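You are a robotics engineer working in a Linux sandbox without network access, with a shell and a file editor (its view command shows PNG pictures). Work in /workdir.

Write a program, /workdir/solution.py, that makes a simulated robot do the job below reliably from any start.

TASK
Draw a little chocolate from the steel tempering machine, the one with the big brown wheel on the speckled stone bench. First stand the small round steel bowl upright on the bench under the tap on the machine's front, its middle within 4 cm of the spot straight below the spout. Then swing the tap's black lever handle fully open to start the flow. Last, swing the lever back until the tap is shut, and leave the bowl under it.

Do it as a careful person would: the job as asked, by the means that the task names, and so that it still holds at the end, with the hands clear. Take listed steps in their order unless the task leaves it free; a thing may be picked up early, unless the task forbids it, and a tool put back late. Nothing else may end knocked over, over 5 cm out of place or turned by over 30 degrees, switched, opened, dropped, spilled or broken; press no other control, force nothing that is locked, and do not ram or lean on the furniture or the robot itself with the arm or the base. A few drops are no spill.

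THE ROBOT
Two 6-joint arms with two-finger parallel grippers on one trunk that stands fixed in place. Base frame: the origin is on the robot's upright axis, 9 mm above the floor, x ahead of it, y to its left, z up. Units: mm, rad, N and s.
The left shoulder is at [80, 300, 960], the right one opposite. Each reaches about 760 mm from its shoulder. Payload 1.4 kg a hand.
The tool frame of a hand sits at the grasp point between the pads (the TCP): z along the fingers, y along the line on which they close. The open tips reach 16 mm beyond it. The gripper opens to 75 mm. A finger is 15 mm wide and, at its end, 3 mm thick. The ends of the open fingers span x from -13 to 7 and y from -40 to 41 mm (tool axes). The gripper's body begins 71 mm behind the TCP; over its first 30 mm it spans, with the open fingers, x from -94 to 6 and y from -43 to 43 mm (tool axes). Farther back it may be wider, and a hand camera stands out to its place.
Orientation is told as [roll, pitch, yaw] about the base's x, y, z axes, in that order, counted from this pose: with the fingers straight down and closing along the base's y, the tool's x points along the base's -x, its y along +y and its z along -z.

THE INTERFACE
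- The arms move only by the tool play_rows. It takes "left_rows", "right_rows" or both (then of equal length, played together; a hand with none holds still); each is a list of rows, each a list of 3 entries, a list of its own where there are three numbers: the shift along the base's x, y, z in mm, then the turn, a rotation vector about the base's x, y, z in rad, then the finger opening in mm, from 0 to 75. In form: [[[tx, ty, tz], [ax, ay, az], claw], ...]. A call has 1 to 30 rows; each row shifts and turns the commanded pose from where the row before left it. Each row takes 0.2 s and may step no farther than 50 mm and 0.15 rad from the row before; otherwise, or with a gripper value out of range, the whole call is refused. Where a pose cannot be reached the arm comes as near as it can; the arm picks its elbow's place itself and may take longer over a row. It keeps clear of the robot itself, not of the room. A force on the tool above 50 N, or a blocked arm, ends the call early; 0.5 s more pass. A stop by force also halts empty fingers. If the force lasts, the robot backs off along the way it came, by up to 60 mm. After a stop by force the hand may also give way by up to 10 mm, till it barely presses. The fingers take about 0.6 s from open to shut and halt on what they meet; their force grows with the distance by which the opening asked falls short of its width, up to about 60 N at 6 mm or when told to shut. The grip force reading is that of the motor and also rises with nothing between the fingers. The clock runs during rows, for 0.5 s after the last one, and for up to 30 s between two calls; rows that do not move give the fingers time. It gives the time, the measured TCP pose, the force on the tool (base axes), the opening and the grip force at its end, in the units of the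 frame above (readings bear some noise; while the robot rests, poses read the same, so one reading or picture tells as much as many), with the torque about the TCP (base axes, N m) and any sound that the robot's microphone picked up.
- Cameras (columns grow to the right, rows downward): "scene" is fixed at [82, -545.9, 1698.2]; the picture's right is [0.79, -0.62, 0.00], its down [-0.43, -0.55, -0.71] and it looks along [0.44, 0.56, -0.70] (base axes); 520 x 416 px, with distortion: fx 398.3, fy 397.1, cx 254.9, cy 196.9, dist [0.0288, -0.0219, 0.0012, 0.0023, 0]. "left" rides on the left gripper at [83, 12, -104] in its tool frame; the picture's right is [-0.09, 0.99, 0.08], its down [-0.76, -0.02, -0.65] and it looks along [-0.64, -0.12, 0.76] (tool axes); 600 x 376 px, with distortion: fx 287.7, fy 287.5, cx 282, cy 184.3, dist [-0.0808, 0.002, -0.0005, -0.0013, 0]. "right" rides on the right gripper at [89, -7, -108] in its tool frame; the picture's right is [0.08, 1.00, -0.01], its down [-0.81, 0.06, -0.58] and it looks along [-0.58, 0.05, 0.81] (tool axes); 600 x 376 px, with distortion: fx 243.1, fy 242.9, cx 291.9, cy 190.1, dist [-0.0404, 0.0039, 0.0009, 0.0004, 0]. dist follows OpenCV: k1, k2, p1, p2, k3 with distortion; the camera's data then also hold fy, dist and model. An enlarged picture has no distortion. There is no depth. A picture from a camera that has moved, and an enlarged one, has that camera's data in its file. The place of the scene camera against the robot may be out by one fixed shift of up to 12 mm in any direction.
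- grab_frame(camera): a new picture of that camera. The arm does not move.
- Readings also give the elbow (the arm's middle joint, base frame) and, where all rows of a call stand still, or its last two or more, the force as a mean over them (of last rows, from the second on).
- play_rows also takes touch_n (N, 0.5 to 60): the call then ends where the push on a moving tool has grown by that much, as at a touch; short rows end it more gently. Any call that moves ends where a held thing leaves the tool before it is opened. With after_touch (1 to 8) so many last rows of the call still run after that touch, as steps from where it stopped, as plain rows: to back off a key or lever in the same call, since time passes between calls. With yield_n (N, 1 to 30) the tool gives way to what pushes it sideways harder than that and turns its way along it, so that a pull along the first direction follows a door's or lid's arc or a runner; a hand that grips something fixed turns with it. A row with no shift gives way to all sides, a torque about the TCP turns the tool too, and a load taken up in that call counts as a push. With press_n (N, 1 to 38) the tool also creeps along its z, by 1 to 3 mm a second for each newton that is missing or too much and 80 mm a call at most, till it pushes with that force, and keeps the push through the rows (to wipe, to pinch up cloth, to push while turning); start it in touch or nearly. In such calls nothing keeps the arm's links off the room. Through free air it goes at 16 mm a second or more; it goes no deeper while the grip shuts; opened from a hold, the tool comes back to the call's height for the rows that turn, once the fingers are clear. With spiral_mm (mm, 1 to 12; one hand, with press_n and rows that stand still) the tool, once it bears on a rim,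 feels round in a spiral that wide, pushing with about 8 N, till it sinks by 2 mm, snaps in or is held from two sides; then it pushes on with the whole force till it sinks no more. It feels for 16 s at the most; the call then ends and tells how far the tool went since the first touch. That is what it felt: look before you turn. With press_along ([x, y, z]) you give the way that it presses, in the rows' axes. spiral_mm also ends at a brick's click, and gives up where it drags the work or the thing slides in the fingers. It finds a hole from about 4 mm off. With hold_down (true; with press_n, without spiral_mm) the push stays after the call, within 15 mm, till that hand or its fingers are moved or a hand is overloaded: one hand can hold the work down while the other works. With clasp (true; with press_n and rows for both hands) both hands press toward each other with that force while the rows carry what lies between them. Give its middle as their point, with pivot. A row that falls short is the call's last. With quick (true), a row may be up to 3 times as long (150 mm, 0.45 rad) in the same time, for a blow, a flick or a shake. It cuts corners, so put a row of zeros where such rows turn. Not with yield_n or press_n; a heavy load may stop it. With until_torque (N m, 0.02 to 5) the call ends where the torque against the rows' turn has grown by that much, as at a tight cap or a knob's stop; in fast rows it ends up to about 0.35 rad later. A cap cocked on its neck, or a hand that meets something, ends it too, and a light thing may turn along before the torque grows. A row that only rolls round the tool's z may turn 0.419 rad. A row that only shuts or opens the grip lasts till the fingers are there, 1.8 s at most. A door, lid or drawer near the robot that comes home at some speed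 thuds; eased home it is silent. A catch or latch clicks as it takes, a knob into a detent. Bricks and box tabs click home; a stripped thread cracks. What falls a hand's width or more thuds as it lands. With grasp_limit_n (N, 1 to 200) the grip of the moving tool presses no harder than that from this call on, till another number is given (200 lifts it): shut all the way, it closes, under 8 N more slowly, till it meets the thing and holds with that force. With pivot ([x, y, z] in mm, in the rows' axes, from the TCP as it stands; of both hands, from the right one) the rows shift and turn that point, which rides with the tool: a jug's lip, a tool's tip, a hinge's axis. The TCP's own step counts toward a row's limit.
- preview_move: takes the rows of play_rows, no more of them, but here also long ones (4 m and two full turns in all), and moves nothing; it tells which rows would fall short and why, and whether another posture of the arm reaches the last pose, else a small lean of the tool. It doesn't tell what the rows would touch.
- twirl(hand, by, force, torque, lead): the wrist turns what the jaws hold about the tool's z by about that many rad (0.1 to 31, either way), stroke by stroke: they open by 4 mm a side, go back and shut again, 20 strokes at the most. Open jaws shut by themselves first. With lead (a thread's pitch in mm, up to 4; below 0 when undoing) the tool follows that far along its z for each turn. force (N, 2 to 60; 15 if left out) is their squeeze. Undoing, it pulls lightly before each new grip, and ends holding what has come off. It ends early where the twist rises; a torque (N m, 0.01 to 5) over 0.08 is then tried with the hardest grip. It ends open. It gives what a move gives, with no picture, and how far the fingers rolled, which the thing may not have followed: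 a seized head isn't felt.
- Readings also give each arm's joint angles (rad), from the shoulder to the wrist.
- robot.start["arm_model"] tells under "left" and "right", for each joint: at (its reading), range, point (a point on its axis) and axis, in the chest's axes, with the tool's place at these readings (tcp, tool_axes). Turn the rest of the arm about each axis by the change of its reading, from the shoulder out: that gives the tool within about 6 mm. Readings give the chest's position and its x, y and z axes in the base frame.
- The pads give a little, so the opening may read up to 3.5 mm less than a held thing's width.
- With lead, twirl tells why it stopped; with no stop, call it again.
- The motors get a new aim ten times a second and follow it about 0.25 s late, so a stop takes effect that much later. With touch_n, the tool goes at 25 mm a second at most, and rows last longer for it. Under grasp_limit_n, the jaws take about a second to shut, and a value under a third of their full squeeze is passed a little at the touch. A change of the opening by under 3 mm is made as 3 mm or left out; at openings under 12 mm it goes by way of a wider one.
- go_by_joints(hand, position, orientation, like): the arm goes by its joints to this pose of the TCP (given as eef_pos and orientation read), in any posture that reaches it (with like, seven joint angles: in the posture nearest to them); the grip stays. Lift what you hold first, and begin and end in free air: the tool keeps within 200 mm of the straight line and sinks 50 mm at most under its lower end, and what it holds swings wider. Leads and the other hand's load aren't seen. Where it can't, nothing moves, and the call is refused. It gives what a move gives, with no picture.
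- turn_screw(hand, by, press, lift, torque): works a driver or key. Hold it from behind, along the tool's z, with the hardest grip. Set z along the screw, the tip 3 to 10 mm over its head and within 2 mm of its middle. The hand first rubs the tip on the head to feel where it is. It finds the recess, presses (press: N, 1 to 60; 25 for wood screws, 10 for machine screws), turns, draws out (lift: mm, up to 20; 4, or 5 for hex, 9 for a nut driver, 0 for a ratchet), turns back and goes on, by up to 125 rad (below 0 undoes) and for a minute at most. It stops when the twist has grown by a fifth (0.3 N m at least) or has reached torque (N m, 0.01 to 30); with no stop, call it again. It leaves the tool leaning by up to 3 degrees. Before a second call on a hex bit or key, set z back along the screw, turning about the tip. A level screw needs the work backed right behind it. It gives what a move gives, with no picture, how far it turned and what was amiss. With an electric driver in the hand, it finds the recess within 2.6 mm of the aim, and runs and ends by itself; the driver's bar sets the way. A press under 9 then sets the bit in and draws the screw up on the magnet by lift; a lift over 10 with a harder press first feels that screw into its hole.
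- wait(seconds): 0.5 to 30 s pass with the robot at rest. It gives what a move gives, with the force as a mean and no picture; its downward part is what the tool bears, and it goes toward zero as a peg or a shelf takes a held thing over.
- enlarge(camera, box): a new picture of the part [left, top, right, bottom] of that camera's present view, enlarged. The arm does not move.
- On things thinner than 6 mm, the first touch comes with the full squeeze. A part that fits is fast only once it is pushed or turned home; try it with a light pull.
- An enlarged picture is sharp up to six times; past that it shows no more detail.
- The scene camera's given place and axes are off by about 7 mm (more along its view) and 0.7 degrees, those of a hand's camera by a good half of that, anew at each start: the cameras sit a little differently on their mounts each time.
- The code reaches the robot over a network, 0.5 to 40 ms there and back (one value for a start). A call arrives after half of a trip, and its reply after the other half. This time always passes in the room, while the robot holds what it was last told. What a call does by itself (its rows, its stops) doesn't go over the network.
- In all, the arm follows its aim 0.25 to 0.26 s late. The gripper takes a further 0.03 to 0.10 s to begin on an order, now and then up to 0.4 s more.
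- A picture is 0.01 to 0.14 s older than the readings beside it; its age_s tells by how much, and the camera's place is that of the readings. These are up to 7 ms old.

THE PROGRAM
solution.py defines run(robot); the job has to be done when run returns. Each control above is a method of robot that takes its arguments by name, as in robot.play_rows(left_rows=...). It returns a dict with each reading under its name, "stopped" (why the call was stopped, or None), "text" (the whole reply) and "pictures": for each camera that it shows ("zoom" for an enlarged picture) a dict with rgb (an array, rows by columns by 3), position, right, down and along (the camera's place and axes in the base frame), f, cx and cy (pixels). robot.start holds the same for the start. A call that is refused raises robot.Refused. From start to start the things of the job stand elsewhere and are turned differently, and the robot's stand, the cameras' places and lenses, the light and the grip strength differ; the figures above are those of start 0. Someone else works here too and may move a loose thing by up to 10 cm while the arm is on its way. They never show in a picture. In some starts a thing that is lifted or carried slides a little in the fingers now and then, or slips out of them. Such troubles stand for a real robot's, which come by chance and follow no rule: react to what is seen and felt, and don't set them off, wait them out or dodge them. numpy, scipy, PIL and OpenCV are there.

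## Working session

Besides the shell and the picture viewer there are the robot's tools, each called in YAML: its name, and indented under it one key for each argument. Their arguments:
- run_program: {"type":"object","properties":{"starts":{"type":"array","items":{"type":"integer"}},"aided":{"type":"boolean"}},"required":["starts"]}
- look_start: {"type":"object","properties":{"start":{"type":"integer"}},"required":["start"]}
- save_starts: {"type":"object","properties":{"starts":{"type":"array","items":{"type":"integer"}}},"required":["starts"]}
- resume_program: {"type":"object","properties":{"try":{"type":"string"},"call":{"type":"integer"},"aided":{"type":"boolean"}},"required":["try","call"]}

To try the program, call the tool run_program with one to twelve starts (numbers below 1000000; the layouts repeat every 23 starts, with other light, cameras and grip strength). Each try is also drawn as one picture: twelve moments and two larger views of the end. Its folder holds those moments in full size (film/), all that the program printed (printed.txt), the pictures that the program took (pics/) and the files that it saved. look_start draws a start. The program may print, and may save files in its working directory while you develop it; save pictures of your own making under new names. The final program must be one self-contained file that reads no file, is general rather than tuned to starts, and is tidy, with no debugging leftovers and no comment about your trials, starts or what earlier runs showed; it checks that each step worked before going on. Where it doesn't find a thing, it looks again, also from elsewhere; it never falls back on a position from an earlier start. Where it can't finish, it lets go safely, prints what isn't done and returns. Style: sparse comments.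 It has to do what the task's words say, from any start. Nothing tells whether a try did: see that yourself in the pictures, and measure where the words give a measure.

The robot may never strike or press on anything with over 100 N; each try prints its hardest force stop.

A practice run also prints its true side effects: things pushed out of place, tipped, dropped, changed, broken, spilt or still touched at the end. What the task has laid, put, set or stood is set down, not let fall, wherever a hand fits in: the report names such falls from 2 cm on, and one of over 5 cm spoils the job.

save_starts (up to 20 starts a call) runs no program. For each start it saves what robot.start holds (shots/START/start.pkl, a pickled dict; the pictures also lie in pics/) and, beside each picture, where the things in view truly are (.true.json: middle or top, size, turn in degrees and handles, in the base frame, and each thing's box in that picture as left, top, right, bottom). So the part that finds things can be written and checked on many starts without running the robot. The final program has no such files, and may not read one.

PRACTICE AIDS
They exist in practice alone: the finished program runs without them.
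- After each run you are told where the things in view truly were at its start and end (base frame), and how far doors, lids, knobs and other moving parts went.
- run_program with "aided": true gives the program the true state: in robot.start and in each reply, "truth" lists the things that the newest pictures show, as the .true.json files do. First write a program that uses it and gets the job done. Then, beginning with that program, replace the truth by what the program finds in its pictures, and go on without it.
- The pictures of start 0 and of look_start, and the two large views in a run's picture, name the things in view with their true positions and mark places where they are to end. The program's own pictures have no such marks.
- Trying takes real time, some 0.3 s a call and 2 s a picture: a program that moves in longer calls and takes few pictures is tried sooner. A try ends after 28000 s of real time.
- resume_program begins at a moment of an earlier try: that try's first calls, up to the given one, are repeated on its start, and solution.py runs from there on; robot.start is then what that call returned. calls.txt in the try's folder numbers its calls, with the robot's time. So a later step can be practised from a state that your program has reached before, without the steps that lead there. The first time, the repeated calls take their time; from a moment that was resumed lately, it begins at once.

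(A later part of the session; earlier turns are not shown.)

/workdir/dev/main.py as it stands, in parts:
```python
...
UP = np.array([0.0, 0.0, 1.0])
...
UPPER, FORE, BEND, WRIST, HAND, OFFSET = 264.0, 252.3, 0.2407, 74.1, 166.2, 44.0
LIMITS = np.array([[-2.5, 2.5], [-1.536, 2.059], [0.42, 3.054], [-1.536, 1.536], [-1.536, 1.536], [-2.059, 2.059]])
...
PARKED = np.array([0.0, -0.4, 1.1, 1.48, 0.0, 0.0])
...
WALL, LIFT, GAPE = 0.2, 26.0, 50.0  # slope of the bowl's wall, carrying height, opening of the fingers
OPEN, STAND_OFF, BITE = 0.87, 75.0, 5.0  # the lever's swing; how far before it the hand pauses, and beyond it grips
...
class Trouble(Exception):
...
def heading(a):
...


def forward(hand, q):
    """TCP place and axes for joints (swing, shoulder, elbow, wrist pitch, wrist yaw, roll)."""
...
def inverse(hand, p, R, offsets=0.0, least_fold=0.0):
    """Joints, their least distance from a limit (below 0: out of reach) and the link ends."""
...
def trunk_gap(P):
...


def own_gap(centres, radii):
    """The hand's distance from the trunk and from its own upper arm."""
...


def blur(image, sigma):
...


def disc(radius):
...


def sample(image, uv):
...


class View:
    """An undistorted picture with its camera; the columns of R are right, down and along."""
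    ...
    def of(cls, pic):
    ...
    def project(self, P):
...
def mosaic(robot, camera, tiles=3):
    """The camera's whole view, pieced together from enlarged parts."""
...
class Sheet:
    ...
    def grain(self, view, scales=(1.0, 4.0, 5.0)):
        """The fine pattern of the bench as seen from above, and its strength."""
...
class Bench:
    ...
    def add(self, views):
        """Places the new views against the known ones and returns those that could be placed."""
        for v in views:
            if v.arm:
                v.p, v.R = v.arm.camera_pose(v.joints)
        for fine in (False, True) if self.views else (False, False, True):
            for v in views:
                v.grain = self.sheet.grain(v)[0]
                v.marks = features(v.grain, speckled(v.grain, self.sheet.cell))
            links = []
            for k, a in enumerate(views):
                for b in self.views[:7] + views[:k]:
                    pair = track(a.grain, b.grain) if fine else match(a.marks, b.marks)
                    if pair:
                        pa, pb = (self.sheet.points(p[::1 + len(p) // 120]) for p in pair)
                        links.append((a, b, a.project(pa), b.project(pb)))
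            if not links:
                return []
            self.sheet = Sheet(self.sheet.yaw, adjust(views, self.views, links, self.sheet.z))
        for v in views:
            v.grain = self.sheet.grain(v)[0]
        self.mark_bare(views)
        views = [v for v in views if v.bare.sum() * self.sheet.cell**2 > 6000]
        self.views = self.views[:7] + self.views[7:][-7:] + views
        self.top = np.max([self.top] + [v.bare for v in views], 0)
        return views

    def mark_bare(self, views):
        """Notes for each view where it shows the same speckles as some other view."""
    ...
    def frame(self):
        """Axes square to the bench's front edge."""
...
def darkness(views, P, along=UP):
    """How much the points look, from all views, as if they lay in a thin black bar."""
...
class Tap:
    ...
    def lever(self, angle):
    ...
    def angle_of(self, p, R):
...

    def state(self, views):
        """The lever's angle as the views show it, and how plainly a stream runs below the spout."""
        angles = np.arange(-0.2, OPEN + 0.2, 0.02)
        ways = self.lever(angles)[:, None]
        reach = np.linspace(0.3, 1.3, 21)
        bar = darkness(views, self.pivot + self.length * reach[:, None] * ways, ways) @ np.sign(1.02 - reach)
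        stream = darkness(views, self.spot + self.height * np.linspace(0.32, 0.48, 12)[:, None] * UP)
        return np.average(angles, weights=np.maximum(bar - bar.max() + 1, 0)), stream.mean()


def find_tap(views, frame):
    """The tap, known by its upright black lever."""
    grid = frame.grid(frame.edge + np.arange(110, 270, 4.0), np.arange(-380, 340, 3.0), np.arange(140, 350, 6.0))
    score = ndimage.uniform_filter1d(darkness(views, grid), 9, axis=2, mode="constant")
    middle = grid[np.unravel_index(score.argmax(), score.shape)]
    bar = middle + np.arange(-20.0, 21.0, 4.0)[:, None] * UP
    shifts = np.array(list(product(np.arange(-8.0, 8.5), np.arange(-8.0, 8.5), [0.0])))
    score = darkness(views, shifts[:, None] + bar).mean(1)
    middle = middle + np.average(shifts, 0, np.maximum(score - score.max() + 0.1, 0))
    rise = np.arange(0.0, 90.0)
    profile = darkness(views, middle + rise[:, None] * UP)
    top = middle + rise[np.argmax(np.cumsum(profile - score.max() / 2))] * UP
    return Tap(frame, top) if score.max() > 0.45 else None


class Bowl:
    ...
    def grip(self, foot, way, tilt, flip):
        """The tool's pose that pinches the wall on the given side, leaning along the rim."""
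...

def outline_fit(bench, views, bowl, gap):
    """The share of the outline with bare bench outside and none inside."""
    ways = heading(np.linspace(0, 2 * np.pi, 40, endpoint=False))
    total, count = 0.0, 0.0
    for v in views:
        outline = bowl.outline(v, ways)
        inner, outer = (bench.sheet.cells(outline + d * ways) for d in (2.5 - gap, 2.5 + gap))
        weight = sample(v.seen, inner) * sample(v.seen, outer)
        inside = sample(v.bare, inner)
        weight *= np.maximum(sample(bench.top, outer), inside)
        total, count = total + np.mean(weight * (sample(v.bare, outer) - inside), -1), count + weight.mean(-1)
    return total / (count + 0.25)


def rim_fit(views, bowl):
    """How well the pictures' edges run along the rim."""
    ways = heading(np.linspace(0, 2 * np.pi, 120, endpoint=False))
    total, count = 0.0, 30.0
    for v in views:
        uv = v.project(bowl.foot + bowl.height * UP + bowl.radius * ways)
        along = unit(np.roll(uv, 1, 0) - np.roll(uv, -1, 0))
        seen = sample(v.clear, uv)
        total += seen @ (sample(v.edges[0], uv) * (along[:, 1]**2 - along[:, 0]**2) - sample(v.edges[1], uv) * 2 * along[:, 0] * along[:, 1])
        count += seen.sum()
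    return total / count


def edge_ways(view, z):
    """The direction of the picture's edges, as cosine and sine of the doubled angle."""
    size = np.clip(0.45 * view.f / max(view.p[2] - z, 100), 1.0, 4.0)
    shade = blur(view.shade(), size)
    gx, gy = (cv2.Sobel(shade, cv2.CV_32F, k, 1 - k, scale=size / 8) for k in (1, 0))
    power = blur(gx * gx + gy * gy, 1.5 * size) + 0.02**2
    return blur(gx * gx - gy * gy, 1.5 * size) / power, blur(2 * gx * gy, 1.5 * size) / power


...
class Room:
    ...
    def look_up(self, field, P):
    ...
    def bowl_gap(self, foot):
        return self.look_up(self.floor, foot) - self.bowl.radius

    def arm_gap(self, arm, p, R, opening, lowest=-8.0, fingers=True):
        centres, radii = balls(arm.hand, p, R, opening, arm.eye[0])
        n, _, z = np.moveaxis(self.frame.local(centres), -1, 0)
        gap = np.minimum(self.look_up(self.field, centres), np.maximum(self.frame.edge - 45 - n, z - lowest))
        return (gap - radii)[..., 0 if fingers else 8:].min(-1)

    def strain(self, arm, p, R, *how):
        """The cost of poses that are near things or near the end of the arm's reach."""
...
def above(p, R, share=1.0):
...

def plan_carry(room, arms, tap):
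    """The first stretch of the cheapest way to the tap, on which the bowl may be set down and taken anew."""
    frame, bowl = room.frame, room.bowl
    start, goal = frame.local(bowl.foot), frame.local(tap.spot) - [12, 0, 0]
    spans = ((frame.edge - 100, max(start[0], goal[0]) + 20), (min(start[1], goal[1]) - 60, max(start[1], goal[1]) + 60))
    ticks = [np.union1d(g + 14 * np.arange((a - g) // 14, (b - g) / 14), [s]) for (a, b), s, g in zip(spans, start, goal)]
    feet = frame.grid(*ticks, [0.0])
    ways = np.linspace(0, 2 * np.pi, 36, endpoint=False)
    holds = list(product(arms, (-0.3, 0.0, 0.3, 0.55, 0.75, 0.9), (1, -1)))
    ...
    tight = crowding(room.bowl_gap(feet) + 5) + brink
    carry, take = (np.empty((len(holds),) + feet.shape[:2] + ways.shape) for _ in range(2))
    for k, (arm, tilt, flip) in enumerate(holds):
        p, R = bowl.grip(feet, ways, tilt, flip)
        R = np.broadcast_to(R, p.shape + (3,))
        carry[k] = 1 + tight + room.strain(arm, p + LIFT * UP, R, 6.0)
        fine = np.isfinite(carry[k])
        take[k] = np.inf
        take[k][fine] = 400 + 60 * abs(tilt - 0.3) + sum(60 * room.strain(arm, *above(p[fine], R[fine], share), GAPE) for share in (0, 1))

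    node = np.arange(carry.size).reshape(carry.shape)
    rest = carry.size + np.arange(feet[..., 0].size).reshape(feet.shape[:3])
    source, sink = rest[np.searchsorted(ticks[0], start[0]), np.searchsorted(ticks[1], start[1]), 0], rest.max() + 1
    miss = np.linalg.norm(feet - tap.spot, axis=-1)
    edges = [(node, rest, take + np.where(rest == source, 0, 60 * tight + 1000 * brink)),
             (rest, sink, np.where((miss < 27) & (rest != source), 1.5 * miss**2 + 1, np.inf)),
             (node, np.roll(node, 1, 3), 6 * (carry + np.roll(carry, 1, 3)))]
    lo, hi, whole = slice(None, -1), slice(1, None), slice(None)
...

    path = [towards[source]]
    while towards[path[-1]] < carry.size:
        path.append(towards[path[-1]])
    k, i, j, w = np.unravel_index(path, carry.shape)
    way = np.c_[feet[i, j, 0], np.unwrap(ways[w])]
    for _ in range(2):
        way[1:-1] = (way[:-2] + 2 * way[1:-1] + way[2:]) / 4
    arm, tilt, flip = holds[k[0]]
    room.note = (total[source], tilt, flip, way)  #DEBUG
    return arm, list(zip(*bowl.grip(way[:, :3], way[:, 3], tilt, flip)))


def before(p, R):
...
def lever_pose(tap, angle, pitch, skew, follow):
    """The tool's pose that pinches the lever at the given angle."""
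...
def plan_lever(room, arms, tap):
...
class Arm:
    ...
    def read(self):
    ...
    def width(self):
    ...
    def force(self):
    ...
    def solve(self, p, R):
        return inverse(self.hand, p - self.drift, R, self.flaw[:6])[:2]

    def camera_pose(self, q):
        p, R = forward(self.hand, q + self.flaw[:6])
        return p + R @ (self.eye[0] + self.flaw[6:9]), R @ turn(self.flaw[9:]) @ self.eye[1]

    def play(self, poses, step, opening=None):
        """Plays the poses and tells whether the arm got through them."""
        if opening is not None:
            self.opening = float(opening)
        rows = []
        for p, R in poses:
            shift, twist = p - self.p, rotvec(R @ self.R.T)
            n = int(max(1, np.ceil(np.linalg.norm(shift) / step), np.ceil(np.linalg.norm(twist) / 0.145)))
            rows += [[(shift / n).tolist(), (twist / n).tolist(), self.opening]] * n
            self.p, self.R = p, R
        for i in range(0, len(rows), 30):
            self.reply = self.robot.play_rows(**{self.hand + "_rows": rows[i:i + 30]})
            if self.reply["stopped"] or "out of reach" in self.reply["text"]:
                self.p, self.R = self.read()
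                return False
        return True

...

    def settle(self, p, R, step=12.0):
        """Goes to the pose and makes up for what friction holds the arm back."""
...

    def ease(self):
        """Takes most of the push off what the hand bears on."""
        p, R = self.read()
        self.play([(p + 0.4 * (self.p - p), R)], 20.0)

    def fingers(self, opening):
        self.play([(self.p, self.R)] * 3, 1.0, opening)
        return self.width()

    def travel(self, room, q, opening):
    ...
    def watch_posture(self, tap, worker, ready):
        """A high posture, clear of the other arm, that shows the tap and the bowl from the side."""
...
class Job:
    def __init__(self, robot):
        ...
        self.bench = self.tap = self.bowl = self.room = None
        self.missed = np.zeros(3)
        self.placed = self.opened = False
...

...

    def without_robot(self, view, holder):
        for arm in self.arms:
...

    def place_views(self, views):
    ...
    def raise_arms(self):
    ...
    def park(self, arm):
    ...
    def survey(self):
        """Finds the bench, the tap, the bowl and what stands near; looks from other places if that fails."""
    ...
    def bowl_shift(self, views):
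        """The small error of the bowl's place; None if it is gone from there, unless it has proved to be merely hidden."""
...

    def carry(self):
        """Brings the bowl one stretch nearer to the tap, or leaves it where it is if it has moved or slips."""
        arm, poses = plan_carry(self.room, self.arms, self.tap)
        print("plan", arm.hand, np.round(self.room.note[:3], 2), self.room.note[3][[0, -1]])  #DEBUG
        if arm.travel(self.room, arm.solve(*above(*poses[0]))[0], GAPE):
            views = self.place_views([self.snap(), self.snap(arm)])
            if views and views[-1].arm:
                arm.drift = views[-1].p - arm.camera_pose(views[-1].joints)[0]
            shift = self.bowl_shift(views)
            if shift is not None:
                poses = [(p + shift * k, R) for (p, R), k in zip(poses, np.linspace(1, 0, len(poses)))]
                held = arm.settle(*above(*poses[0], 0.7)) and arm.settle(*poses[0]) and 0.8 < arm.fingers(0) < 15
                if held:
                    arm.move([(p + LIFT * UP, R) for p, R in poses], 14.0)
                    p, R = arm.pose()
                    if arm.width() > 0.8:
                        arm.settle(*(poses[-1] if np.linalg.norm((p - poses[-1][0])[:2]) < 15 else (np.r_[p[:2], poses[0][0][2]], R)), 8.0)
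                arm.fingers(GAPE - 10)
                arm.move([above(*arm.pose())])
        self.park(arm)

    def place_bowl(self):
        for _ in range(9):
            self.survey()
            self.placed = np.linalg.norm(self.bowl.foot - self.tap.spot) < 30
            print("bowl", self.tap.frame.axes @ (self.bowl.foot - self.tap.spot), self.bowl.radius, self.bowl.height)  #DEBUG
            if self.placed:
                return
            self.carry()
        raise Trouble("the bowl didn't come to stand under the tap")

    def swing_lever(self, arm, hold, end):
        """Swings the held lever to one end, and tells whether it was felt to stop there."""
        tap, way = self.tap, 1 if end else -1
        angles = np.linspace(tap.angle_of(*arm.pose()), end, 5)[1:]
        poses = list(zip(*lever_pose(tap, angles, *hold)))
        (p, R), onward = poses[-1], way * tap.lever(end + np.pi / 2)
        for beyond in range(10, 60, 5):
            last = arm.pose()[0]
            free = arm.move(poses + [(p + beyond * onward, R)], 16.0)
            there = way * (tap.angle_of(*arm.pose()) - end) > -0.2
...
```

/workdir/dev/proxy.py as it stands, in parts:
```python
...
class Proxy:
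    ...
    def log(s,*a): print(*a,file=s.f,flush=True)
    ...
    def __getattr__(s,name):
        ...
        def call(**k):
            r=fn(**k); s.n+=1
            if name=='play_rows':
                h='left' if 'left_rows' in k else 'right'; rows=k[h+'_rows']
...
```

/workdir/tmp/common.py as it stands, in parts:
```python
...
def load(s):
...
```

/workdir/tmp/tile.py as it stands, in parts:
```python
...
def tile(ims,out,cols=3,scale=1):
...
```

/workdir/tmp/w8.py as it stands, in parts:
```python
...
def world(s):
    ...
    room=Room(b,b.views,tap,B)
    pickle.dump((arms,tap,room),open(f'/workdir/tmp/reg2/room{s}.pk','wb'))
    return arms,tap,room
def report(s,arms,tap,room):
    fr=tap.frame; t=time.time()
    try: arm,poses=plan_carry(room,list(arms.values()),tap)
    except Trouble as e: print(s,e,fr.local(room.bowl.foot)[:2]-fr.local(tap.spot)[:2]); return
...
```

```bash
cd /workdir; cat > dev/ed.py <<'E'
def sub(f,a,b):
    f='/workdir/src/'+f; s=open(f).read(); assert s.count(a)==1,(f,s.count(a),a); open(f,'w').write(s.replace(a,b))
def between(f,a,b,new):
    f='/workdir/src/'+f; s=open(f).read(); i=s.index(a); j=s.index(b,i) if b else len(s); open(f,'w').write(s[:i]+new+s[j:])
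E
PYTHONPATH=dev python - <<'E'
from ed import *
B='c_bench.py'
sub(B,'''        for v in views:
            if v.arm:
                v.p, v.R = v.arm.camera_pose(v.joints)
''','''        for v in self.views:
            v.rgb = v.clear = v.edges = None
        for v in views:
            if v.arm:
                v.p, v.R = v.arm.camera_pose(v.joints)
''')
sub(B,'''        for v in views:
            v.grain = self.sheet.grain(v)[0]
        self.mark_bare(views)
''','''        for v in views:
            v.grain, v.marks = (None, None) if len(self.views) >= 7 else (self.sheet.grain(v)[0], v.marks)
        self.mark_bare(views)
''')
D='d_find.py'
sub(D,'''    return blur(gx * gx - gy * gy, 1.5 * size) / power, blur(2 * gx * gy, 1.5 * size) / power
''','''    return [np.rint(100 * blur(m, 1.5 * size) / power).astype(np.int8) for m in (gx * gx - gy * gy, 2 * gx * gy)]
''')
sub(D,"as cosine and sine of the doubled angle.","as cosine and sine of the doubled angle in percent.")
sub(D,'''        count += seen.sum()
    return total / count
''','''        count += seen.sum()
    return total / count / 100
''')
between(D,'    def state(self, views):','\n\ndef find_tap','''    def angle_in(self, views):
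        angles = np.arange(-0.2, OPEN + 0.2, 0.02)
        ways = self.lever(angles)[:, None]
        reach = np.linspace(0.3, 1.3, 21)
        bar = darkness(views, self.pivot + self.length * reach[:, None] * ways, ways) @ np.sign(1.02 - reach)
        return np.average(angles, weights=np.maximum(bar - bar.max() + 1, 0))
''')
sub(D,'''

def outline_fit(''','''
    def brownness(self, views):
        """How much redder than blue the bowl's bottom looks where it is reddest."""
        rings = np.array([0.2, 0.4, 0.6])[:, None, None] * self.radius * heading(np.linspace(0, 2 * np.pi, 24))
        tints = [[0.0]]
        for v in views:
            uv = v.project(self.foot + 0.2 * self.height * UP + rings)
            red, blue = (sample(blur(v.rgb[..., k], 2.0), uv) + 4 for k in (0, 2))
            tints.append(np.log(red / blue)[sample(v.clear, uv) > 0.5])
        return np.percentile(np.concatenate(tints), 85)


def outline_fit(''')
R='e_room.py'
sub(R,'''        return self.look_up(self.floor, foot) - self.bowl.radius
''','''        return np.minimum(self.look_up(self.floor, foot), trunk_gap(foot + self.bowl.height * UP)) - self.bowl.radius
''')
sub(R,'''        return (gap - radii)[..., 0 if fingers else 8:].min(-1)
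''','''        return np.minimum((gap - radii)[..., 0 if fingers else 8:].min(-1), own_gap(centres, radii) - 5)
''')
sub(R,'def plan_carry(room, arms, tap):','def plan_carry(room, arms, tap, failed):')
sub(R,'''        take[k][fine] = 400 + 60 * abs(tilt - 0.3) + sum(60 * room.strain(arm, *above(p[fine], R[fine], share), GAPE) for share in (0, 1))
''','''        take[k][fine] = sum(60 * room.strain(arm, *above(p[fine], R[fine], share), GAPE) for share in (0, 1))
        take[k] += 400 + 60 * abs(tilt - 0.3) + 1000 * failed.count(holds[k])
''')
sub(R,'''    arm, tilt, flip = holds[k[0]]
    room.note = (total[source], tilt, flip, way)  #DEBUG
    return arm, list(zip(*bowl.grip(way[:, :3], way[:, 3], tilt, flip)))
''','''    hold = holds[k[0]]
    room.note = (total[source], *hold[1:], way)  #DEBUG
    return hold, list(zip(*bowl.grip(way[:, :3], way[:, 3], *hold[1:])))
''')
A='f_arm.py'
sub(A,'''        return inverse(self.hand, p - self.drift, R, self.flaw[:6])[:2]
''','''        return inverse(self.hand, p - self.drift, R, self.flaw[:6])[:2]

    def nearest(self, p, R):
        """The joints that come nearest to the pose."""
        q = inverse(self.hand, p - self.drift, R, self.flaw[:6], LIMITS[2, 0] - BEND + self.flaw[2])[0]
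        return np.clip(q, *(0.99 * LIMITS.T))
''')
between(A,'        for i in range(0, len(rows), 30):','    def settle','''        with suppress(self.robot.Refused):
            for i in range(0, len(rows), 30):
                self.reply = self.robot.play_rows(**{self.hand + "_rows": rows[i:i + 30]})
                if self.reply["stopped"] or "out of reach" in self.reply["text"]:
                    break
            else:
                return True
        self.anchor()
        return False

    def anchor(self):
        """Commands the pose that the arm is in, after a move that ended at an unknown one."""
        self.p, self.R = self.read()
        place, axes, joints = (self.reply[f"{self.hand}_{key}"] for key in ("eef_pos", "orientation", "joint angles"))
        with suppress(self.robot.Refused):
            self.reply = self.robot.go_by_joints(hand=self.hand, position=place, orientation=axes, like=joints)

    def swing(self, *goals, opening=None):
        if np.linalg.norm(self.read()[0] - self.p) > 20:
            self.anchor()
        start, poses = self.joints(), []
        for q in goals:
            n = 1 + int(np.linalg.norm(q - start) / 0.12)
            poses += zip(*forward(self.hand, np.linspace(start, q, n + 1)[1:]))
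            start = q
        return self.play(poses + poses[-1:], 48.0, opening)

    def move(self, poses, step=15.0):
        return self.play([forward(self.hand, self.nearest(p, R)) for p, R in poses], step)

''')
between(A,'        p, R = self.read()\n        self.play([(p + 0.4','\n    def fingers','''        self.play([forward(self.hand, 0.7 * inverse(self.hand, *self.read())[0] + 0.3 * self.joints())], 20.0)
''')
J='g_job.py'
between(J,'        self.missed = np.zeros(3)','    def without_robot','''        self.missed, self.failed = np.zeros(3), []
        self.placed = self.opened = self.drawn = False
        self.shut, self.openings = True, 0

    def snap(self, holder=None):
        return self.without_robot(mosaic(self.robot, holder.hand if holder else "scene"), holder)

    def glance(self, views):
        """Quick new pictures of the tap from cameras that haven't moved since the views were placed."""
        parts = []
        for view in views:
            camera = view.arm.hand if view.arm else "scene"
            lens = View.of(self.robot.start["pictures"][camera])
            lens.p, lens.R = view.p, view.R
            uv = lens.project(self.tap.spot + np.array(list(product((-110, 110), (-110, 110), (0, self.tap.height + 30)))))
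            size = np.array(lens.rgb.shape[1::-1])
            box = np.r_[np.clip(uv.min(0) - 15, 0, size - 100), np.clip(uv.max(0) + 15, 100, size)]
            part = View.of(self.robot.enlarge(camera=camera, box=box.tolist())["pictures"]["zoom"])
            part.p, part.R = view.p, view.R
            part.edges = edge_ways(part, self.bench.sheet.z)
            parts.append(self.without_robot(part, view.arm))
        self.bench.mark_bare(parts)
        return parts

''')
between(J,'    def carry(self):',None,'''    def carry(self):
        """Brings the bowl one stretch nearer to the tap, or leaves it where it is if it has moved or slips."""
        hold, poses = plan_carry(self.room, self.arms, self.tap, self.failed)
        arm, fine = hold[0], False
        print("plan", arm.hand, np.round(self.room.note[:3], 2).tolist(), self.room.note[3][[0, -1]].tolist())  #DEBUG
        if arm.travel(self.room, arm.nearest(*above(*poses[0])), GAPE):
            views = self.place_views([self.snap(), self.snap(arm)])
            if views and views[-1].arm:
                arm.drift = views[-1].p - arm.camera_pose(views[-1].joints)[0]
            shift = self.bowl_shift(views)
            fine = shift is None or self.lift_along(arm, [(p + k * shift, R) for (p, R), k in zip(poses, np.linspace(1, 0, len(poses)))])
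        if not fine:
            self.failed.append(hold)
        self.park(arm)

    def lift_along(self, arm, poses):
        """Takes the bowl and sets it down at the last pose; if the way is blocked, back at the first."""
        fine = arm.settle(*above(*poses[0], 0.7)) and arm.settle(*poses[0]) and 0.8 < arm.fingers(0) < 15
        if fine:
            lifted = [(p + LIFT * UP, R) for p, R in poses]
            if not arm.move(lifted, 14.0) and arm.width() > 0.8:
                fine = False
                arm.move(lifted[np.argmin([np.linalg.norm(p - arm.pose()[0]) for p, _ in lifted])::-1], 14.0)
            if arm.width() > 0.8:
                arm.settle(*poses[-1 if fine else 0], 8.0)
        arm.fingers(GAPE - 10)
        arm.move([above(*arm.pose())])
        return fine

    def place_bowl(self):
        for _ in range(9):
            self.survey()
            self.placed = np.linalg.norm(self.bowl.foot - self.tap.spot) < 30
            print("bowl", self.tap.frame.axes @ (self.bowl.foot - self.tap.spot), self.bowl.radius, self.bowl.height)  #DEBUG
            if self.placed:
                return
            self.carry()
        raise Trouble("the bowl didn't come to stand under the tap")

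    def swing_lever(self, arm, hold, end):
        """Swings the held lever to one end, and tells whether it was felt to stop there."""
        tap, way = self.tap, 1 if end else -1
        angle = tap.angle_of(*arm.pose())
        poses = list(zip(*lever_pose(tap, np.linspace(angle, end, 5)[1:], *hold)))
        (p, R), onward = poses[-1], way * tap.lever(end + np.pi / 2)
        for beyond in range(21 if end else 12, 55, 8):
            free = arm.move(poses + [(p + beyond * onward, R)], 16.0)
            last, angle, poses = angle, tap.angle_of(*arm.pose()), []
            there = max(way * (angle - end), way * (last - end)) > -0.2
            print("   lever", beyond, round(float(np.degrees(angle)), 1), round(float(np.linalg.norm(arm.force()))))  #DEBUG
            if not free or np.linalg.norm(arm.force()) > 43 or there and way * (angle - last) < 0.04:
                break
        return there and arm.width() > 8

    def work_lever(self, arm, hold, angle):
        """Takes the lever where it stands, swings it open if it is shut, swings it home and lets go."""
        for _ in range(3):
            pose = lever_pose(self.tap, angle, *hold)
            held = arm.settle(*before(*pose)) and arm.settle(*pose) and 8 < arm.fingers(0) < 28
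            if held:
                if self.shut:
                    self.openings += 1
                    self.opened |= self.swing_lever(arm, hold, OPEN)
                self.shut = arm.width() > 8 and self.swing_lever(arm, hold, 0.0)
                arm.ease()
            arm.fingers(GAPE)
            arm.move([before(*arm.pose())], 25.0)
            if self.shut:
                return
            angle = OPEN / 2

    def draw(self):
        """Opens the tap fully and shuts it, unless the bowl has been moved meanwhile."""
        tap = self.tap
        arm, hold = plan_lever(self.room, self.arms, tap)
        print("lever", arm.hand, np.round(hold, 2).tolist())  #DEBUG
        other = next(a for a in self.arms if a is not arm)
        ready = arm.nearest(*before(*lever_pose(tap, 0.0, *hold)))
        other.swing(other.watch_posture(tap, arm, ready))
        views = self.place_views([self.snap(), self.snap(other)])
        first, angle = self.glance(views), 0.0
        for _ in range(3):
            if arm.travel(self.room, ready, GAPE) and (not self.shut or self.bowl_shift(self.glance(views)) is not None):
                self.work_lever(arm, hold, angle)
            self.park(arm)
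            now = self.glance(views)
            angle = np.clip(tap.angle_in(now) - tap.angle_in(first), 0, OPEN)
            print("tap", self.opened, self.shut, np.round([[tap.angle_in(g), self.bowl.brownness(g)] for g in (first, now)], 2).tolist())  #DEBUG
            self.shut = self.shut and angle < 0.07
            if self.shut:
                break
        self.drawn |= self.bowl.brownness(now) - self.bowl.brownness(first) > 0.12
        self.placed = self.opened and self.bowl_shift(now) is not None
        other.swing(PARKED)
        if not self.shut:
            raise Trouble("the lever didn't go back")

    def do(self):
        self.raise_arms()
        for _ in range(6):
            if not self.placed:
                self.place_bowl()
            if self.opened and self.drawn:
                return
            if self.openings < 2:
                self.draw()
        raise Trouble("no chocolate was seen to flow" if self.opened else "the lever didn't swing fully open")


def run(robot):
    job = Job(robot)
    try:
        job.do()
    except (Trouble, robot.Refused) as trouble:
        steps = {"standing the bowl under the tap": job.placed, "drawing chocolate with the tap fully open": job.opened and job.drawn,
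                 "shutting the tap": job.shut}
        print(f"Stopped because {trouble}. Not done:", "; ".join(step for step, done in steps.items() if not done) or "clearing the hands")
    else:
        print("The bowl stands under the tap with chocolate in it, and the tap is shut.")
''')
E
python dev/build.py
cat > dev/wrapper.py <<'E'
import sys; sys.path[:0]=['/workdir/dev','/workdir/tmp']
import main, pickle, resource
from main import *
from proxy import Proxy
from tile import tile
def run(robot):
    robot=Proxy(robot); G=[]; g=Job.glance
    def say(*a):
        robot.log(*a)
        if str(a[0]).startswith(('Stopped','The bowl')): print(*a)
    main.print=say
    def glance(job,vs):
        rs=g(job,vs); t=job.tap
        for r in rs:
            im=r.rgb[...,::-1].copy(); im[r.clear!=cv2.erode(r.clear,disc(1))]=(0,0,255)
            for P in (t.top,t.pivot,t.spot+.4*t.height*UP,t.pivot+t.length*t.lever(OPEN)): cv2.circle(im,tuple(r.project(P).astype(int)),2,(0,255,0),-1)
            G.append(im)
        return rs
    Job.glance=glance
    main.run(robot)
    robot.log('maxrss',resource.getrusage(0).ru_maxrss//1000)
    if G: tile(G[::2]+G[1::2],'glances.png',len(G)//2,0.5)
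E
cp dev/wrapper.py solution.py
python - <<'E'
s=open('/workdir/dev/proxy.py').read()
s=s.replace("            r=fn(**k); s.n+=1\n","""            try: r=fn(**k); s.n+=1
            except s.Refused as e: s.log('REFUSED',name,e); raise
            if name=='go_by_joints': s.log(s.n,'ANCHOR',k['position'],r[k['hand']+'_eef_pos'],r['stopped'])
""")
open('/workdir/dev/proxy.py','w').write(s)
E
cd tmp; cat > w13.py <<'E'
from w8 import *
for s in [int(a) for a in sys.argv[1:]] or ALL:
    arms,tap,room=pickle.load(open(f'/workdir/tmp/reg2/room{s}.pk','rb'))
    for a in arms.values(): a.drift=np.zeros(3); a.p,a.R=forward(a.hand,PARKED)
    for k in range(3):
        e=report(s,arms,tap,room)
        if e is None or np.linalg.norm(e-tap.spot)<28: break
        room.bowl.foot=e
    arm,hold=plan_lever(room,list(arms.values()),tap); print('     lever',arm.hand,'%.1f'%room.note[0],np.round(hold,2).tolist())
E
sed -i 's/arm,poses=plan_carry(room,list(arms.values()),tap)/(arm,_,_),poses=plan_carry(room,list(arms.values()),tap,[])/' w8.py; python w13.py
```

```text
1 left cost 1357 tilt 0.90 -1 az [213. 213.] end [-12.   0.] edge 110 gap bowl 28 arm 32 39 22 margin 0.05 t 0.7
     lever left 2.4 [-0.15, -0.3, 0.25]
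2 left cost 1668 tilt 0.90 -1 az [205. 205.] end [-12.   0.] edge 92 gap bowl 19 arm 21 28 11 margin 0.20 t 2.1
     lever right 1.1 [0.15, 0.0, 0.25]
3 left cost 1410 tilt 0.90 -1 az [230. 210.] end [-12.  -0.] edge 88 gap bowl 25 arm 29 35 21 margin 0.38 t 1.4
     lever left 0.4 [0.3, 0.0, 0.5]
5 right cost 1287 tilt 0.90 1 az [161. 161.] end [-12.   0.] edge 100 gap bowl 23 arm 32 33 25 margin 1.03 t 1.1
     lever right 0.6 [0.3, 0.0, 0.5]
6 right cost 1331 tilt 0.90 1 az [160. 160.] end [-12.   0.] edge 98 gap bowl 25 arm 31 40 23 margin 0.43 t 0.7
     lever right 1.1 [0.0, 0.0, 0.25]
7 left cost 1673 tilt 0.90 -1 az [224. 204.] end [-12.   0.] edge 96 gap bowl 18 arm 25 27 15 margin 0.75 t 3.2
     lever right 0.4 [0.45, 0.0, 0.5]
8 left cost 4393 tilt 0.75 -1 az [219. 219.] end [-110.   42.] edge -55 gap bowl 23 arm 38 30 30 margin 0.40 t 1.9
8 right cost 1452 tilt 0.90 1 az [139. 139.] end [-12.   0.] edge 56 gap bowl 25 arm 21 28 11 margin 0.54 t 0.8
     lever right 1.2 [0.15, 0.0, 0.25]
9 left cost 1450 tilt 0.90 -1 az [195. 195.] end [-12.  -0.] edge 100 gap bowl 19 arm 23 33 15 margin 0.31 t 1.5
     lever right 0.9 [0.15, 0.0, 0.25]
10 left cost 1965 tilt 0.90 -1 az [229. 209.] end [-12.  14.] edge 89 gap bowl 24 arm 24 34 15 margin 0.16 t 2.2
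     lever right 1.1 [0.0, 0.0, 0.25]
11 left cost 1428 tilt 0.90 -1 az [207. 207.] end [-12.  -0.] edge 107 gap bowl 7 arm 32 34 23 margin 0.35 t 1.4
     lever left 1.2 [-0.15, 0.0, 0.25]
12 right cost 1385 tilt 0.90 1 az [169. 169.] end [-12.   0.] edge 93 gap bowl 23 arm 27 39 21 margin 0.97 t 1.1
     lever right 0.7 [0.3, 0.0, 0.5]
13 right cost 1682 tilt 0.90 -1 az [253. 253.] end [-12.  -0.] edge 94 gap bowl 3 arm 21 30 11 margin 0.05 t 1.0
     lever right 1.4 [-0.15, 0.15, 0.25]
14 right cost 1784 tilt 0.90 -1 az [244. 224.] end [-12.   0.] edge 109 gap bowl 17 arm 19 23 9 margin 0.52 t 1.7
     lever right 0.7 [0.3, 0.0, 0.5]
15 left cost 2465 tilt 0.90 -1 az [209. 209.] end [-54.  84.] edge 117 gap bowl 34 arm 61 35 35 margin 0.25 t 1.2
15 right cost 1462 tilt 0.90 1 az [139. 139.] end [-12.   0.] edge 117 gap bowl 24 arm 22 35 12 margin 0.15 t 0.8
     lever right 1.4 [-0.15, 0.0, 0.25]
16 right cost 1493 tilt 0.90 1 az [159. 159.] end [-12.   0.] edge 132 gap bowl 6 arm 28 41 20 margin 0.46 t 1.4
     lever right 0.7 [0.3, 0.0, 0.5]
17 left cost 4032 tilt 0.55 -1 az [221. 211.] end [-12.   0.] edge -17 gap bowl 9 arm 12 24 8 margin 0.23 t 2.4
     lever left 0.5 [0.3, 0.0, 0.5]
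18 left cost 1325 tilt -0.30 -1 az [138. 138.] end [-12.   0.] edge 105 gap bowl 19 arm 35 27 27 margin 0.44 t 1.2
     lever left 0.5 [0.45, 0.0, 0.5]
19 left cost 2853 tilt 0.55 -1 az [215. 215.] end [-81. 112.] edge 91 gap bowl 6 arm 46 31 31 margin 0.39 t 2.0
19 right cost 1764 tilt 0.90 1 az [145. 145.] end [-12.   0.] edge 91 gap bowl 12 arm 22 34 12 margin 0.06 t 1.1
     lever right 1.7 [-0.15, 0.0, 0.25]
20 left cost 1346 tilt 0.90 -1 az [198. 198.] end [-12.   0.] edge 99 gap bowl 24 arm 24 35 16 margin 0.90 t 1.0
     lever left 0.5 [0.3, 0.0, 0.5]
21 right cost 1316 tilt 0.90 1 az [152. 152.] end [-12.   0.] edge 107 gap bowl 24 arm 31 31 21 margin 0.50 t 0.9
     lever right 0.9 [0.0, 0.0, 0.25]
22 right cost 1295 tilt 0.90 1 az [167. 167.] end [-12.   0.] edge 96 gap bowl 25 arm 29 39 22 margin 0.89 t 0.6
     lever right 0.7 [0.15, 0.0, 0.5]
23 left cost 2390 tilt 0.75 -1 az [224. 224.] end [-93. 126.] edge 95 gap bowl 82 arm 67 37 37 margin 0.39 t 1.4
23 right cost 1376 tilt 0.90 1 az [134. 134.] end [-12.   0.] edge 95 gap bowl 22 arm 28 33 19 margin 0.42 t 0.9
     lever right 1.1 [0.0, 0.15, 0.25]
27 left cost 2429 tilt 0.75 -1 az [243. 243.] end [-138.   98.] edge 58 gap bowl 26 arm 70 42 42 margin 0.53 t 1.2
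27 right cost 1345 tilt 0.90 1 az [143. 143.] end [-12.   0.] edge 58 gap bowl 25 arm 34 44 27 margin 0.12 t 0.7
     lever right 3.6 [-0.15, 0.3, 0.25]
```

run_program:
  starts: [17,8,27,2,7,13]
  aided: true

```text
start 17: the program ran to its end; ended at 200 s after 222 calls; force stops 0; side effects: none; picture: runs/015_start17/film.png
truly, at the start (base frame, mm): ganache bowl middle [188.0, 603.0, 938.0], turned 139.0 degrees; spot under the chocolate tap top [482.0, 439.0, 908.0], turned -41.0 degrees; chocolate tempering machine tap middle [488.0, 446.0, 1144.0], turned to 0.0 degrees (shut 0.0, open 50.0); chocolate tempering machine heat dial middle [336.0, 640.0, 999.0], turned to 60.0 degrees (shut 0.0, open 120.0); drink bottle middle [285.0, 472.0, 1002.0], turned 93.0 degrees; fruit puree tub middle [291.0, 802.0, 963.0], turned 41.0 degrees; chocolate tempering machine wheel switch middle [399.0, 586.0, 999.0], turned to 0.0 degrees (shut 0.0, open 90.0); chocolate bench first drawer middle [354.0, 546.0, 782.0], slid to 0.0 (shut 0.0, open 340.0); extract bottle middle [-215.0, 902.0, 1011.0], turned -14.0 degrees; extract bottle middle [-154.0, 1008.0, 1011.0], turned 81.0 degrees; extract bottle middle [-300.0, 863.0, 1011.0], turned 59.0 degrees
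truly, at the end (base frame, mm): ganache bowl middle [475.0, 433.0, 938.0], turned 126.0 degrees; chocolate tempering machine tap middle [488.0, 446.0, 1144.0], turned to 0.0 degrees (shut 0.0, open 50.0); drink bottle middle [285.0, 472.0, 1002.0], turned 93.0 degrees; chocolate tempering machine wheel switch middle [399.0, 586.0, 999.0], turned to 0.0 degrees (shut 0.0, open 90.0); chocolate tempering machine heat dial middle [336.0, 640.0, 999.0], turned to 60.0 degrees (shut 0.0, open 120.0)
truly, parts that move: chocolate tempering machine tap turns from 0 (shut) to 50 (open) degrees: 0 at the start, 0 to 50 on the way, 0 at the end; chocolate tempering machine heat dial turns from 0 (shut) to 120 (open) degrees: 60 at the start, 60 to 60 on the way, 60 at the end; chocolate tempering machine wheel switch turns from 0 (shut) to 90 (open) degrees: 0 at the start, 0 to 0 on the way, 0 at the end; chocolate bench first drawer slides from 0 (shut) to 340 (open) mm: 0 at the start, 0 to 0 on the way, 0 at the end; chocolate bench second drawer slides from 0 (shut) to 340 (open) mm: 0 at the start, 0 to 0 on the way, 0 at the end; chocolate tempering machine wheel turns from 0 (shut) to 360 (open) degrees: -0 at the start, -0 to -0 on the way, -0 at the end
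The bowl stands under the tap with chocolate in it, and the tap is shut.

start 8: the program ran to its end; ended at 283 s after 327 calls; force stops 1, the hardest at 50 N; side effects: none; picture: runs/015_start8/film.png
truly, at the start (base frame, mm): ganache bowl middle [620.0, 228.0, 898.0], turned 103.0 degrees; spot under the chocolate tap top [694.0, -88.0, 869.0], turned -89.0 degrees; chocolate tempering machine tap middle [704.0, -88.0, 1093.0], turned to 0.0 degrees (shut 0.0, open 50.0); filled chocolate mould middle [656.0, -258.0, 878.0], turned 35.0 degrees; extract bottle middle [568.0, 71.0, 924.0], turned 35.0 degrees; chocolate bench second drawer middle [697.0, -387.0, 749.0], slid to 0.0 (shut 0.0, open 326.0); chocolate tempering machine heat dial middle [746.0, 144.0, 955.0], turned to 60.0 degrees (shut 0.0, open 120.0); chocolate bench first drawer middle [690.0, 71.0, 749.0], slid to 0.0 (shut 0.0, open 326.0); extract bottle middle [467.0, 717.0, 972.0], turned 9.0 degrees; chocolate tempering machine wheel switch middle [747.0, 65.0, 955.0], turned to 0.0 degrees (shut 0.0, open 90.0); vibrating table speed dial middle [711.0, -616.0, 915.0], turned to 0.0 degrees (shut 0.0, open 120.0)
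truly, at the end (base frame, mm): ganache bowl middle [686.0, -88.0, 898.0], turned 109.0 degrees; spot under the chocolate tap top [694.0, -88.0, 869.0], turned -89.0 degrees; chocolate tempering machine tap middle [704.0, -88.0, 1093.0], turned to 0.0 degrees (shut 0.0, open 50.0); ice cream churn door middle [29.0, 614.0, 1048.0], turned to 0.0 degrees (shut 0.0, open 110.0)
truly, parts that move: chocolate tempering machine tap turns from 0 (shut) to 50 (open) degrees: 0 at the start, 0 to 50 on the way, 0 at the end; chocolate bench second drawer slides from 0 (shut) to 326 (open) mm: 0 at the start, 0 to 0 on the way, 0 at the end; chocolate tempering machine heat dial turns from 0 (shut) to 120 (open) degrees: 60 at the start, 60 to 60 on the way, 60 at the end; chocolate bench first drawer slides from 0 (shut) to 326 (open) mm: 0 at the start, 0 to 0 on the way, 0 at the end; chocolate tempering machine wheel switch turns from 0 (shut) to 90 (open) degrees: 0 at the start, 0 to 0 on the way, 0 at the end; vibrating table speed dial turns from 0 (shut) to 120 (open) degrees: 0 at the start, 0 to 0 on the way, 0 at the end; ice cream churn stop button slides from 0 (shut) to 4 (open) mm: -0 at the start, -0 to -0 on the way, -0 at the end; ice cream churn start button slides from 0 (shut) to 4 (open) mm: -0 at the start, -0 to -0 on the way, -0 at the end
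The bowl stands under the tap with chocolate in it, and the tap is shut.

start 27: the program ran to its end; ended at 272 s after 319 calls; force stops 1, the hardest at 61 N; side effects: none; picture: runs/015_start27/film.png
truly, at the start (base frame, mm): ganache bowl middle [559.0, 253.0, 1040.0], turned 67.0 degrees; spot under the chocolate tap top [627.0, -51.0, 1006.0], turned -93.0 degrees; chocolate tempering machine tap middle [637.0, -52.0, 1268.0], turned to 0.0 degrees (shut 0.0, open 50.0); filled chocolate mould middle [555.0, -333.0, 1017.0], turned 73.0 degrees; chocolate bench second drawer middle [604.0, -396.0, 866.0], slid to 0.0 (shut 0.0, open 377.0); chocolate bench first drawer middle [635.0, 133.0, 866.0], slid to 0.0 (shut 0.0, open 377.0); extract bottle middle [607.0, 99.0, 1066.0], turned -63.0 degrees
truly, at the end (base frame, mm): ganache bowl middle [618.0, -52.0, 1040.0], turned 65.0 degrees; spot under the chocolate tap top [627.0, -51.0, 1006.0], turned -93.0 degrees; chocolate tempering machine tap middle [637.0, -52.0, 1268.0], turned to 0.0 degrees (shut 0.0, open 50.0); filled chocolate mould middle [555.0, -333.0, 1017.0], turned 73.0 degrees; extract bottle middle [607.0, 99.0, 1066.0], turned -63.0 degrees
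truly, parts that move: chocolate tempering machine tap turns from 0 (shut) to 50 (open) degrees: 0 at the start, 0 to 50 on the way, 0 at the end; chocolate bench second drawer slides from 0 (shut) to 377 (open) mm: 0 at the start, 0 to 0 on the way, 0 at the end; chocolate bench first drawer slides from 0 (shut) to 377 (open) mm: 0 at the start, 0 to 0 on the way, 0 at the end; chocolate tempering machine heat dial turns from 0 (shut) to 120 (open) degrees: 60 at the start, 60 to 60 on the way, 60 at the end; chocolate tempering machine wheel switch turns from 0 (shut) to 90 (open) degrees: -0 at the start, -0 to -0 on the way, -0 at the end; chocolate tempering machine wheel turns from 0 (shut) to 360 (open) degrees: -0 at the start, -0 to -0 on the way, -0 at the end
The bowl stands under the tap with chocolate in it, and the tap is shut.

start 2: the program ran to its end; ended at 198 s after 219 calls; force stops 0; side effects: none; picture: runs/015_start2/film.png
truly, at the start (base frame, mm): 
truly, at the end (base frame, mm): ganache bowl middle [681.0, -19.0, 834.0], turned 98.0 degrees; spot under the chocolate tap top [681.0, -28.0, 806.0], turned -96.0 degrees; chocolate tempering machine tap middle [690.0, -29.0, 1018.0], turned to 0.0 degrees (shut 0.0, open 50.0)
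truly, parts that move: chocolate tempering machine tap turns from 0 (shut) to 50 (open) degrees: 0 at the start, 0 to 0 on the way, 0 at the end; chocolate tempering machine heat dial turns from 0 (shut) to 120 (open) degrees: 60 at the start, 60 to 60 on the way, 60 at the end; chocolate tempering machine wheel switch turns from 0 (shut) to 90 (open) degrees: 0 at the start, 0 to 0 on the way, 0 at the end; chocolate bench first drawer slides from 0 (shut) to 326 (open) mm: 0 at the start, 0 to 0 on the way, 0 at the end
The bowl stands under the tap with chocolate in it, and the tap is shut.

start 7: the program ran to its end; ended at 279 s after 326 calls; force stops 0; side effects: none; picture: runs/015_start7/film.png
truly, at the start (base frame, mm): 
truly, at the end (base frame, mm): ganache bowl middle [625.0, -25.0, 815.0], turned 36.0 degrees; spot under the chocolate tap top [639.0, -25.0, 789.0], turned -84.0 degrees; chocolate tempering machine tap middle [646.0, -24.0, 993.0], turned to 2.3 degrees (shut 0.0, open 50.0)
truly, parts that move: chocolate tempering machine tap turns from 0 (shut) to 50 (open) degrees: 0 at the start, 0 to 2.3 on the way, 2.3 at the end; ice cream churn stop button slides from 0 (shut) to 4 (open) mm: -0 at the start, -0 to -0 on the way, -0 at the end; chocolate tempering machine heat dial turns from 0 (shut) to 120 (open) degrees: 60 at the start, 60 to 60 on the way, 60 at the end; chocolate tempering machine wheel switch turns from 0 (shut) to 90 (open) degrees: -0 at the start, -0 to -0 on the way, -0 at the end; chocolate bench first drawer slides from 0 (shut) to 324 (open) mm: 0 at the start, 0 to 0 on the way, 0 at the end
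The bowl stands under the tap with chocolate in it, and the tap is shut.

start 13: the program ran to its end; ended at 189 s after 218 calls; force stops 1, the hardest at 50 N; side effects: none; picture: runs/015_start13/film.png
truly, at the start (base frame, mm): ganache bowl middle [594.0, 47.0, 927.0], turned 83.0 degrees; spot under the chocolate tap top [687.0, -26.0, 897.0], turned -93.0 degrees; chocolate tempering machine tap middle [698.0, -26.0, 1131.0], turned to 0.0 degrees (shut 0.0, open 50.0); extract bottle middle [541.0, -176.0, 953.0], turned -146.0 degrees; filled chocolate mould middle [605.0, -502.0, 907.0], turned 55.0 degrees; chocolate bench second drawer middle [670.0, -366.0, 771.0], slid to 0.0 (shut 0.0, open 372.0); drink bottle middle [703.0, 206.0, 990.0], turned -155.0 degrees; jam jar middle [736.0, -272.0, 942.0], turned -33.0 degrees; chocolate bench first drawer middle [693.0, 157.0, 771.0], slid to 0.0 (shut 0.0, open 372.0); chocolate tempering machine heat dial middle [762.0, 235.0, 987.0], turned to 60.0 degrees (shut 0.0, open 120.0); chocolate tempering machine wheel switch middle [758.0, 146.0, 987.0], turned to -0.0 degrees (shut 0.0, open 90.0); vibrating table speed dial middle [671.0, -628.0, 945.0], turned to -0.0 degrees (shut 0.0, open 120.0); couverture block middle [840.0, -345.0, 910.0], turned 53.0 degrees
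truly, at the end (base frame, mm): ganache bowl middle [675.0, -19.0, 927.0], turned 83.0 degrees; spot under the chocolate tap top [687.0, -26.0, 897.0], turned -93.0 degrees; chocolate tempering machine tap middle [698.0, -26.0, 1131.0], turned to -0.0 degrees (shut 0.0, open 50.0); extract bottle middle [541.0, -176.0, 953.0], turned -146.0 degrees
truly, parts that move: chocolate tempering machine tap turns from 0 (shut) to 50 (open) degrees: 0 at the start, 0 to 50 on the way, -0 at the end; chocolate bench second drawer slides from 0 (shut) to 372 (open) mm: 0 at the start, 0 to 0 on the way, 0 at the end; chocolate bench first drawer slides from 0 (shut) to 372 (open) mm: 0 at the start, 0 to 0 on the way, 0 at the end; chocolate tempering machine heat dial turns from 0 (shut) to 120 (open) degrees: 60 at the start, 60 to 60 on the way, 60 at the end; chocolate tempering machine wheel switch turns from 0 (shut) to 90 (open) degrees: -0 at the start, -0 to -0 on the way, -0 at the end; vibrating table speed dial turns from 0 (shut) to 120 (open) degrees: -0 at the start, -0 to -0 on the way, -0 at the end; chocolate tempering machine wheel turns from 0 (shut) to 360 (open) degrees: -0 at the start, -0 to -0 on the way, -0 at the end
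The bowl stands under the tap with chocolate in it, and the tap is shut.
```

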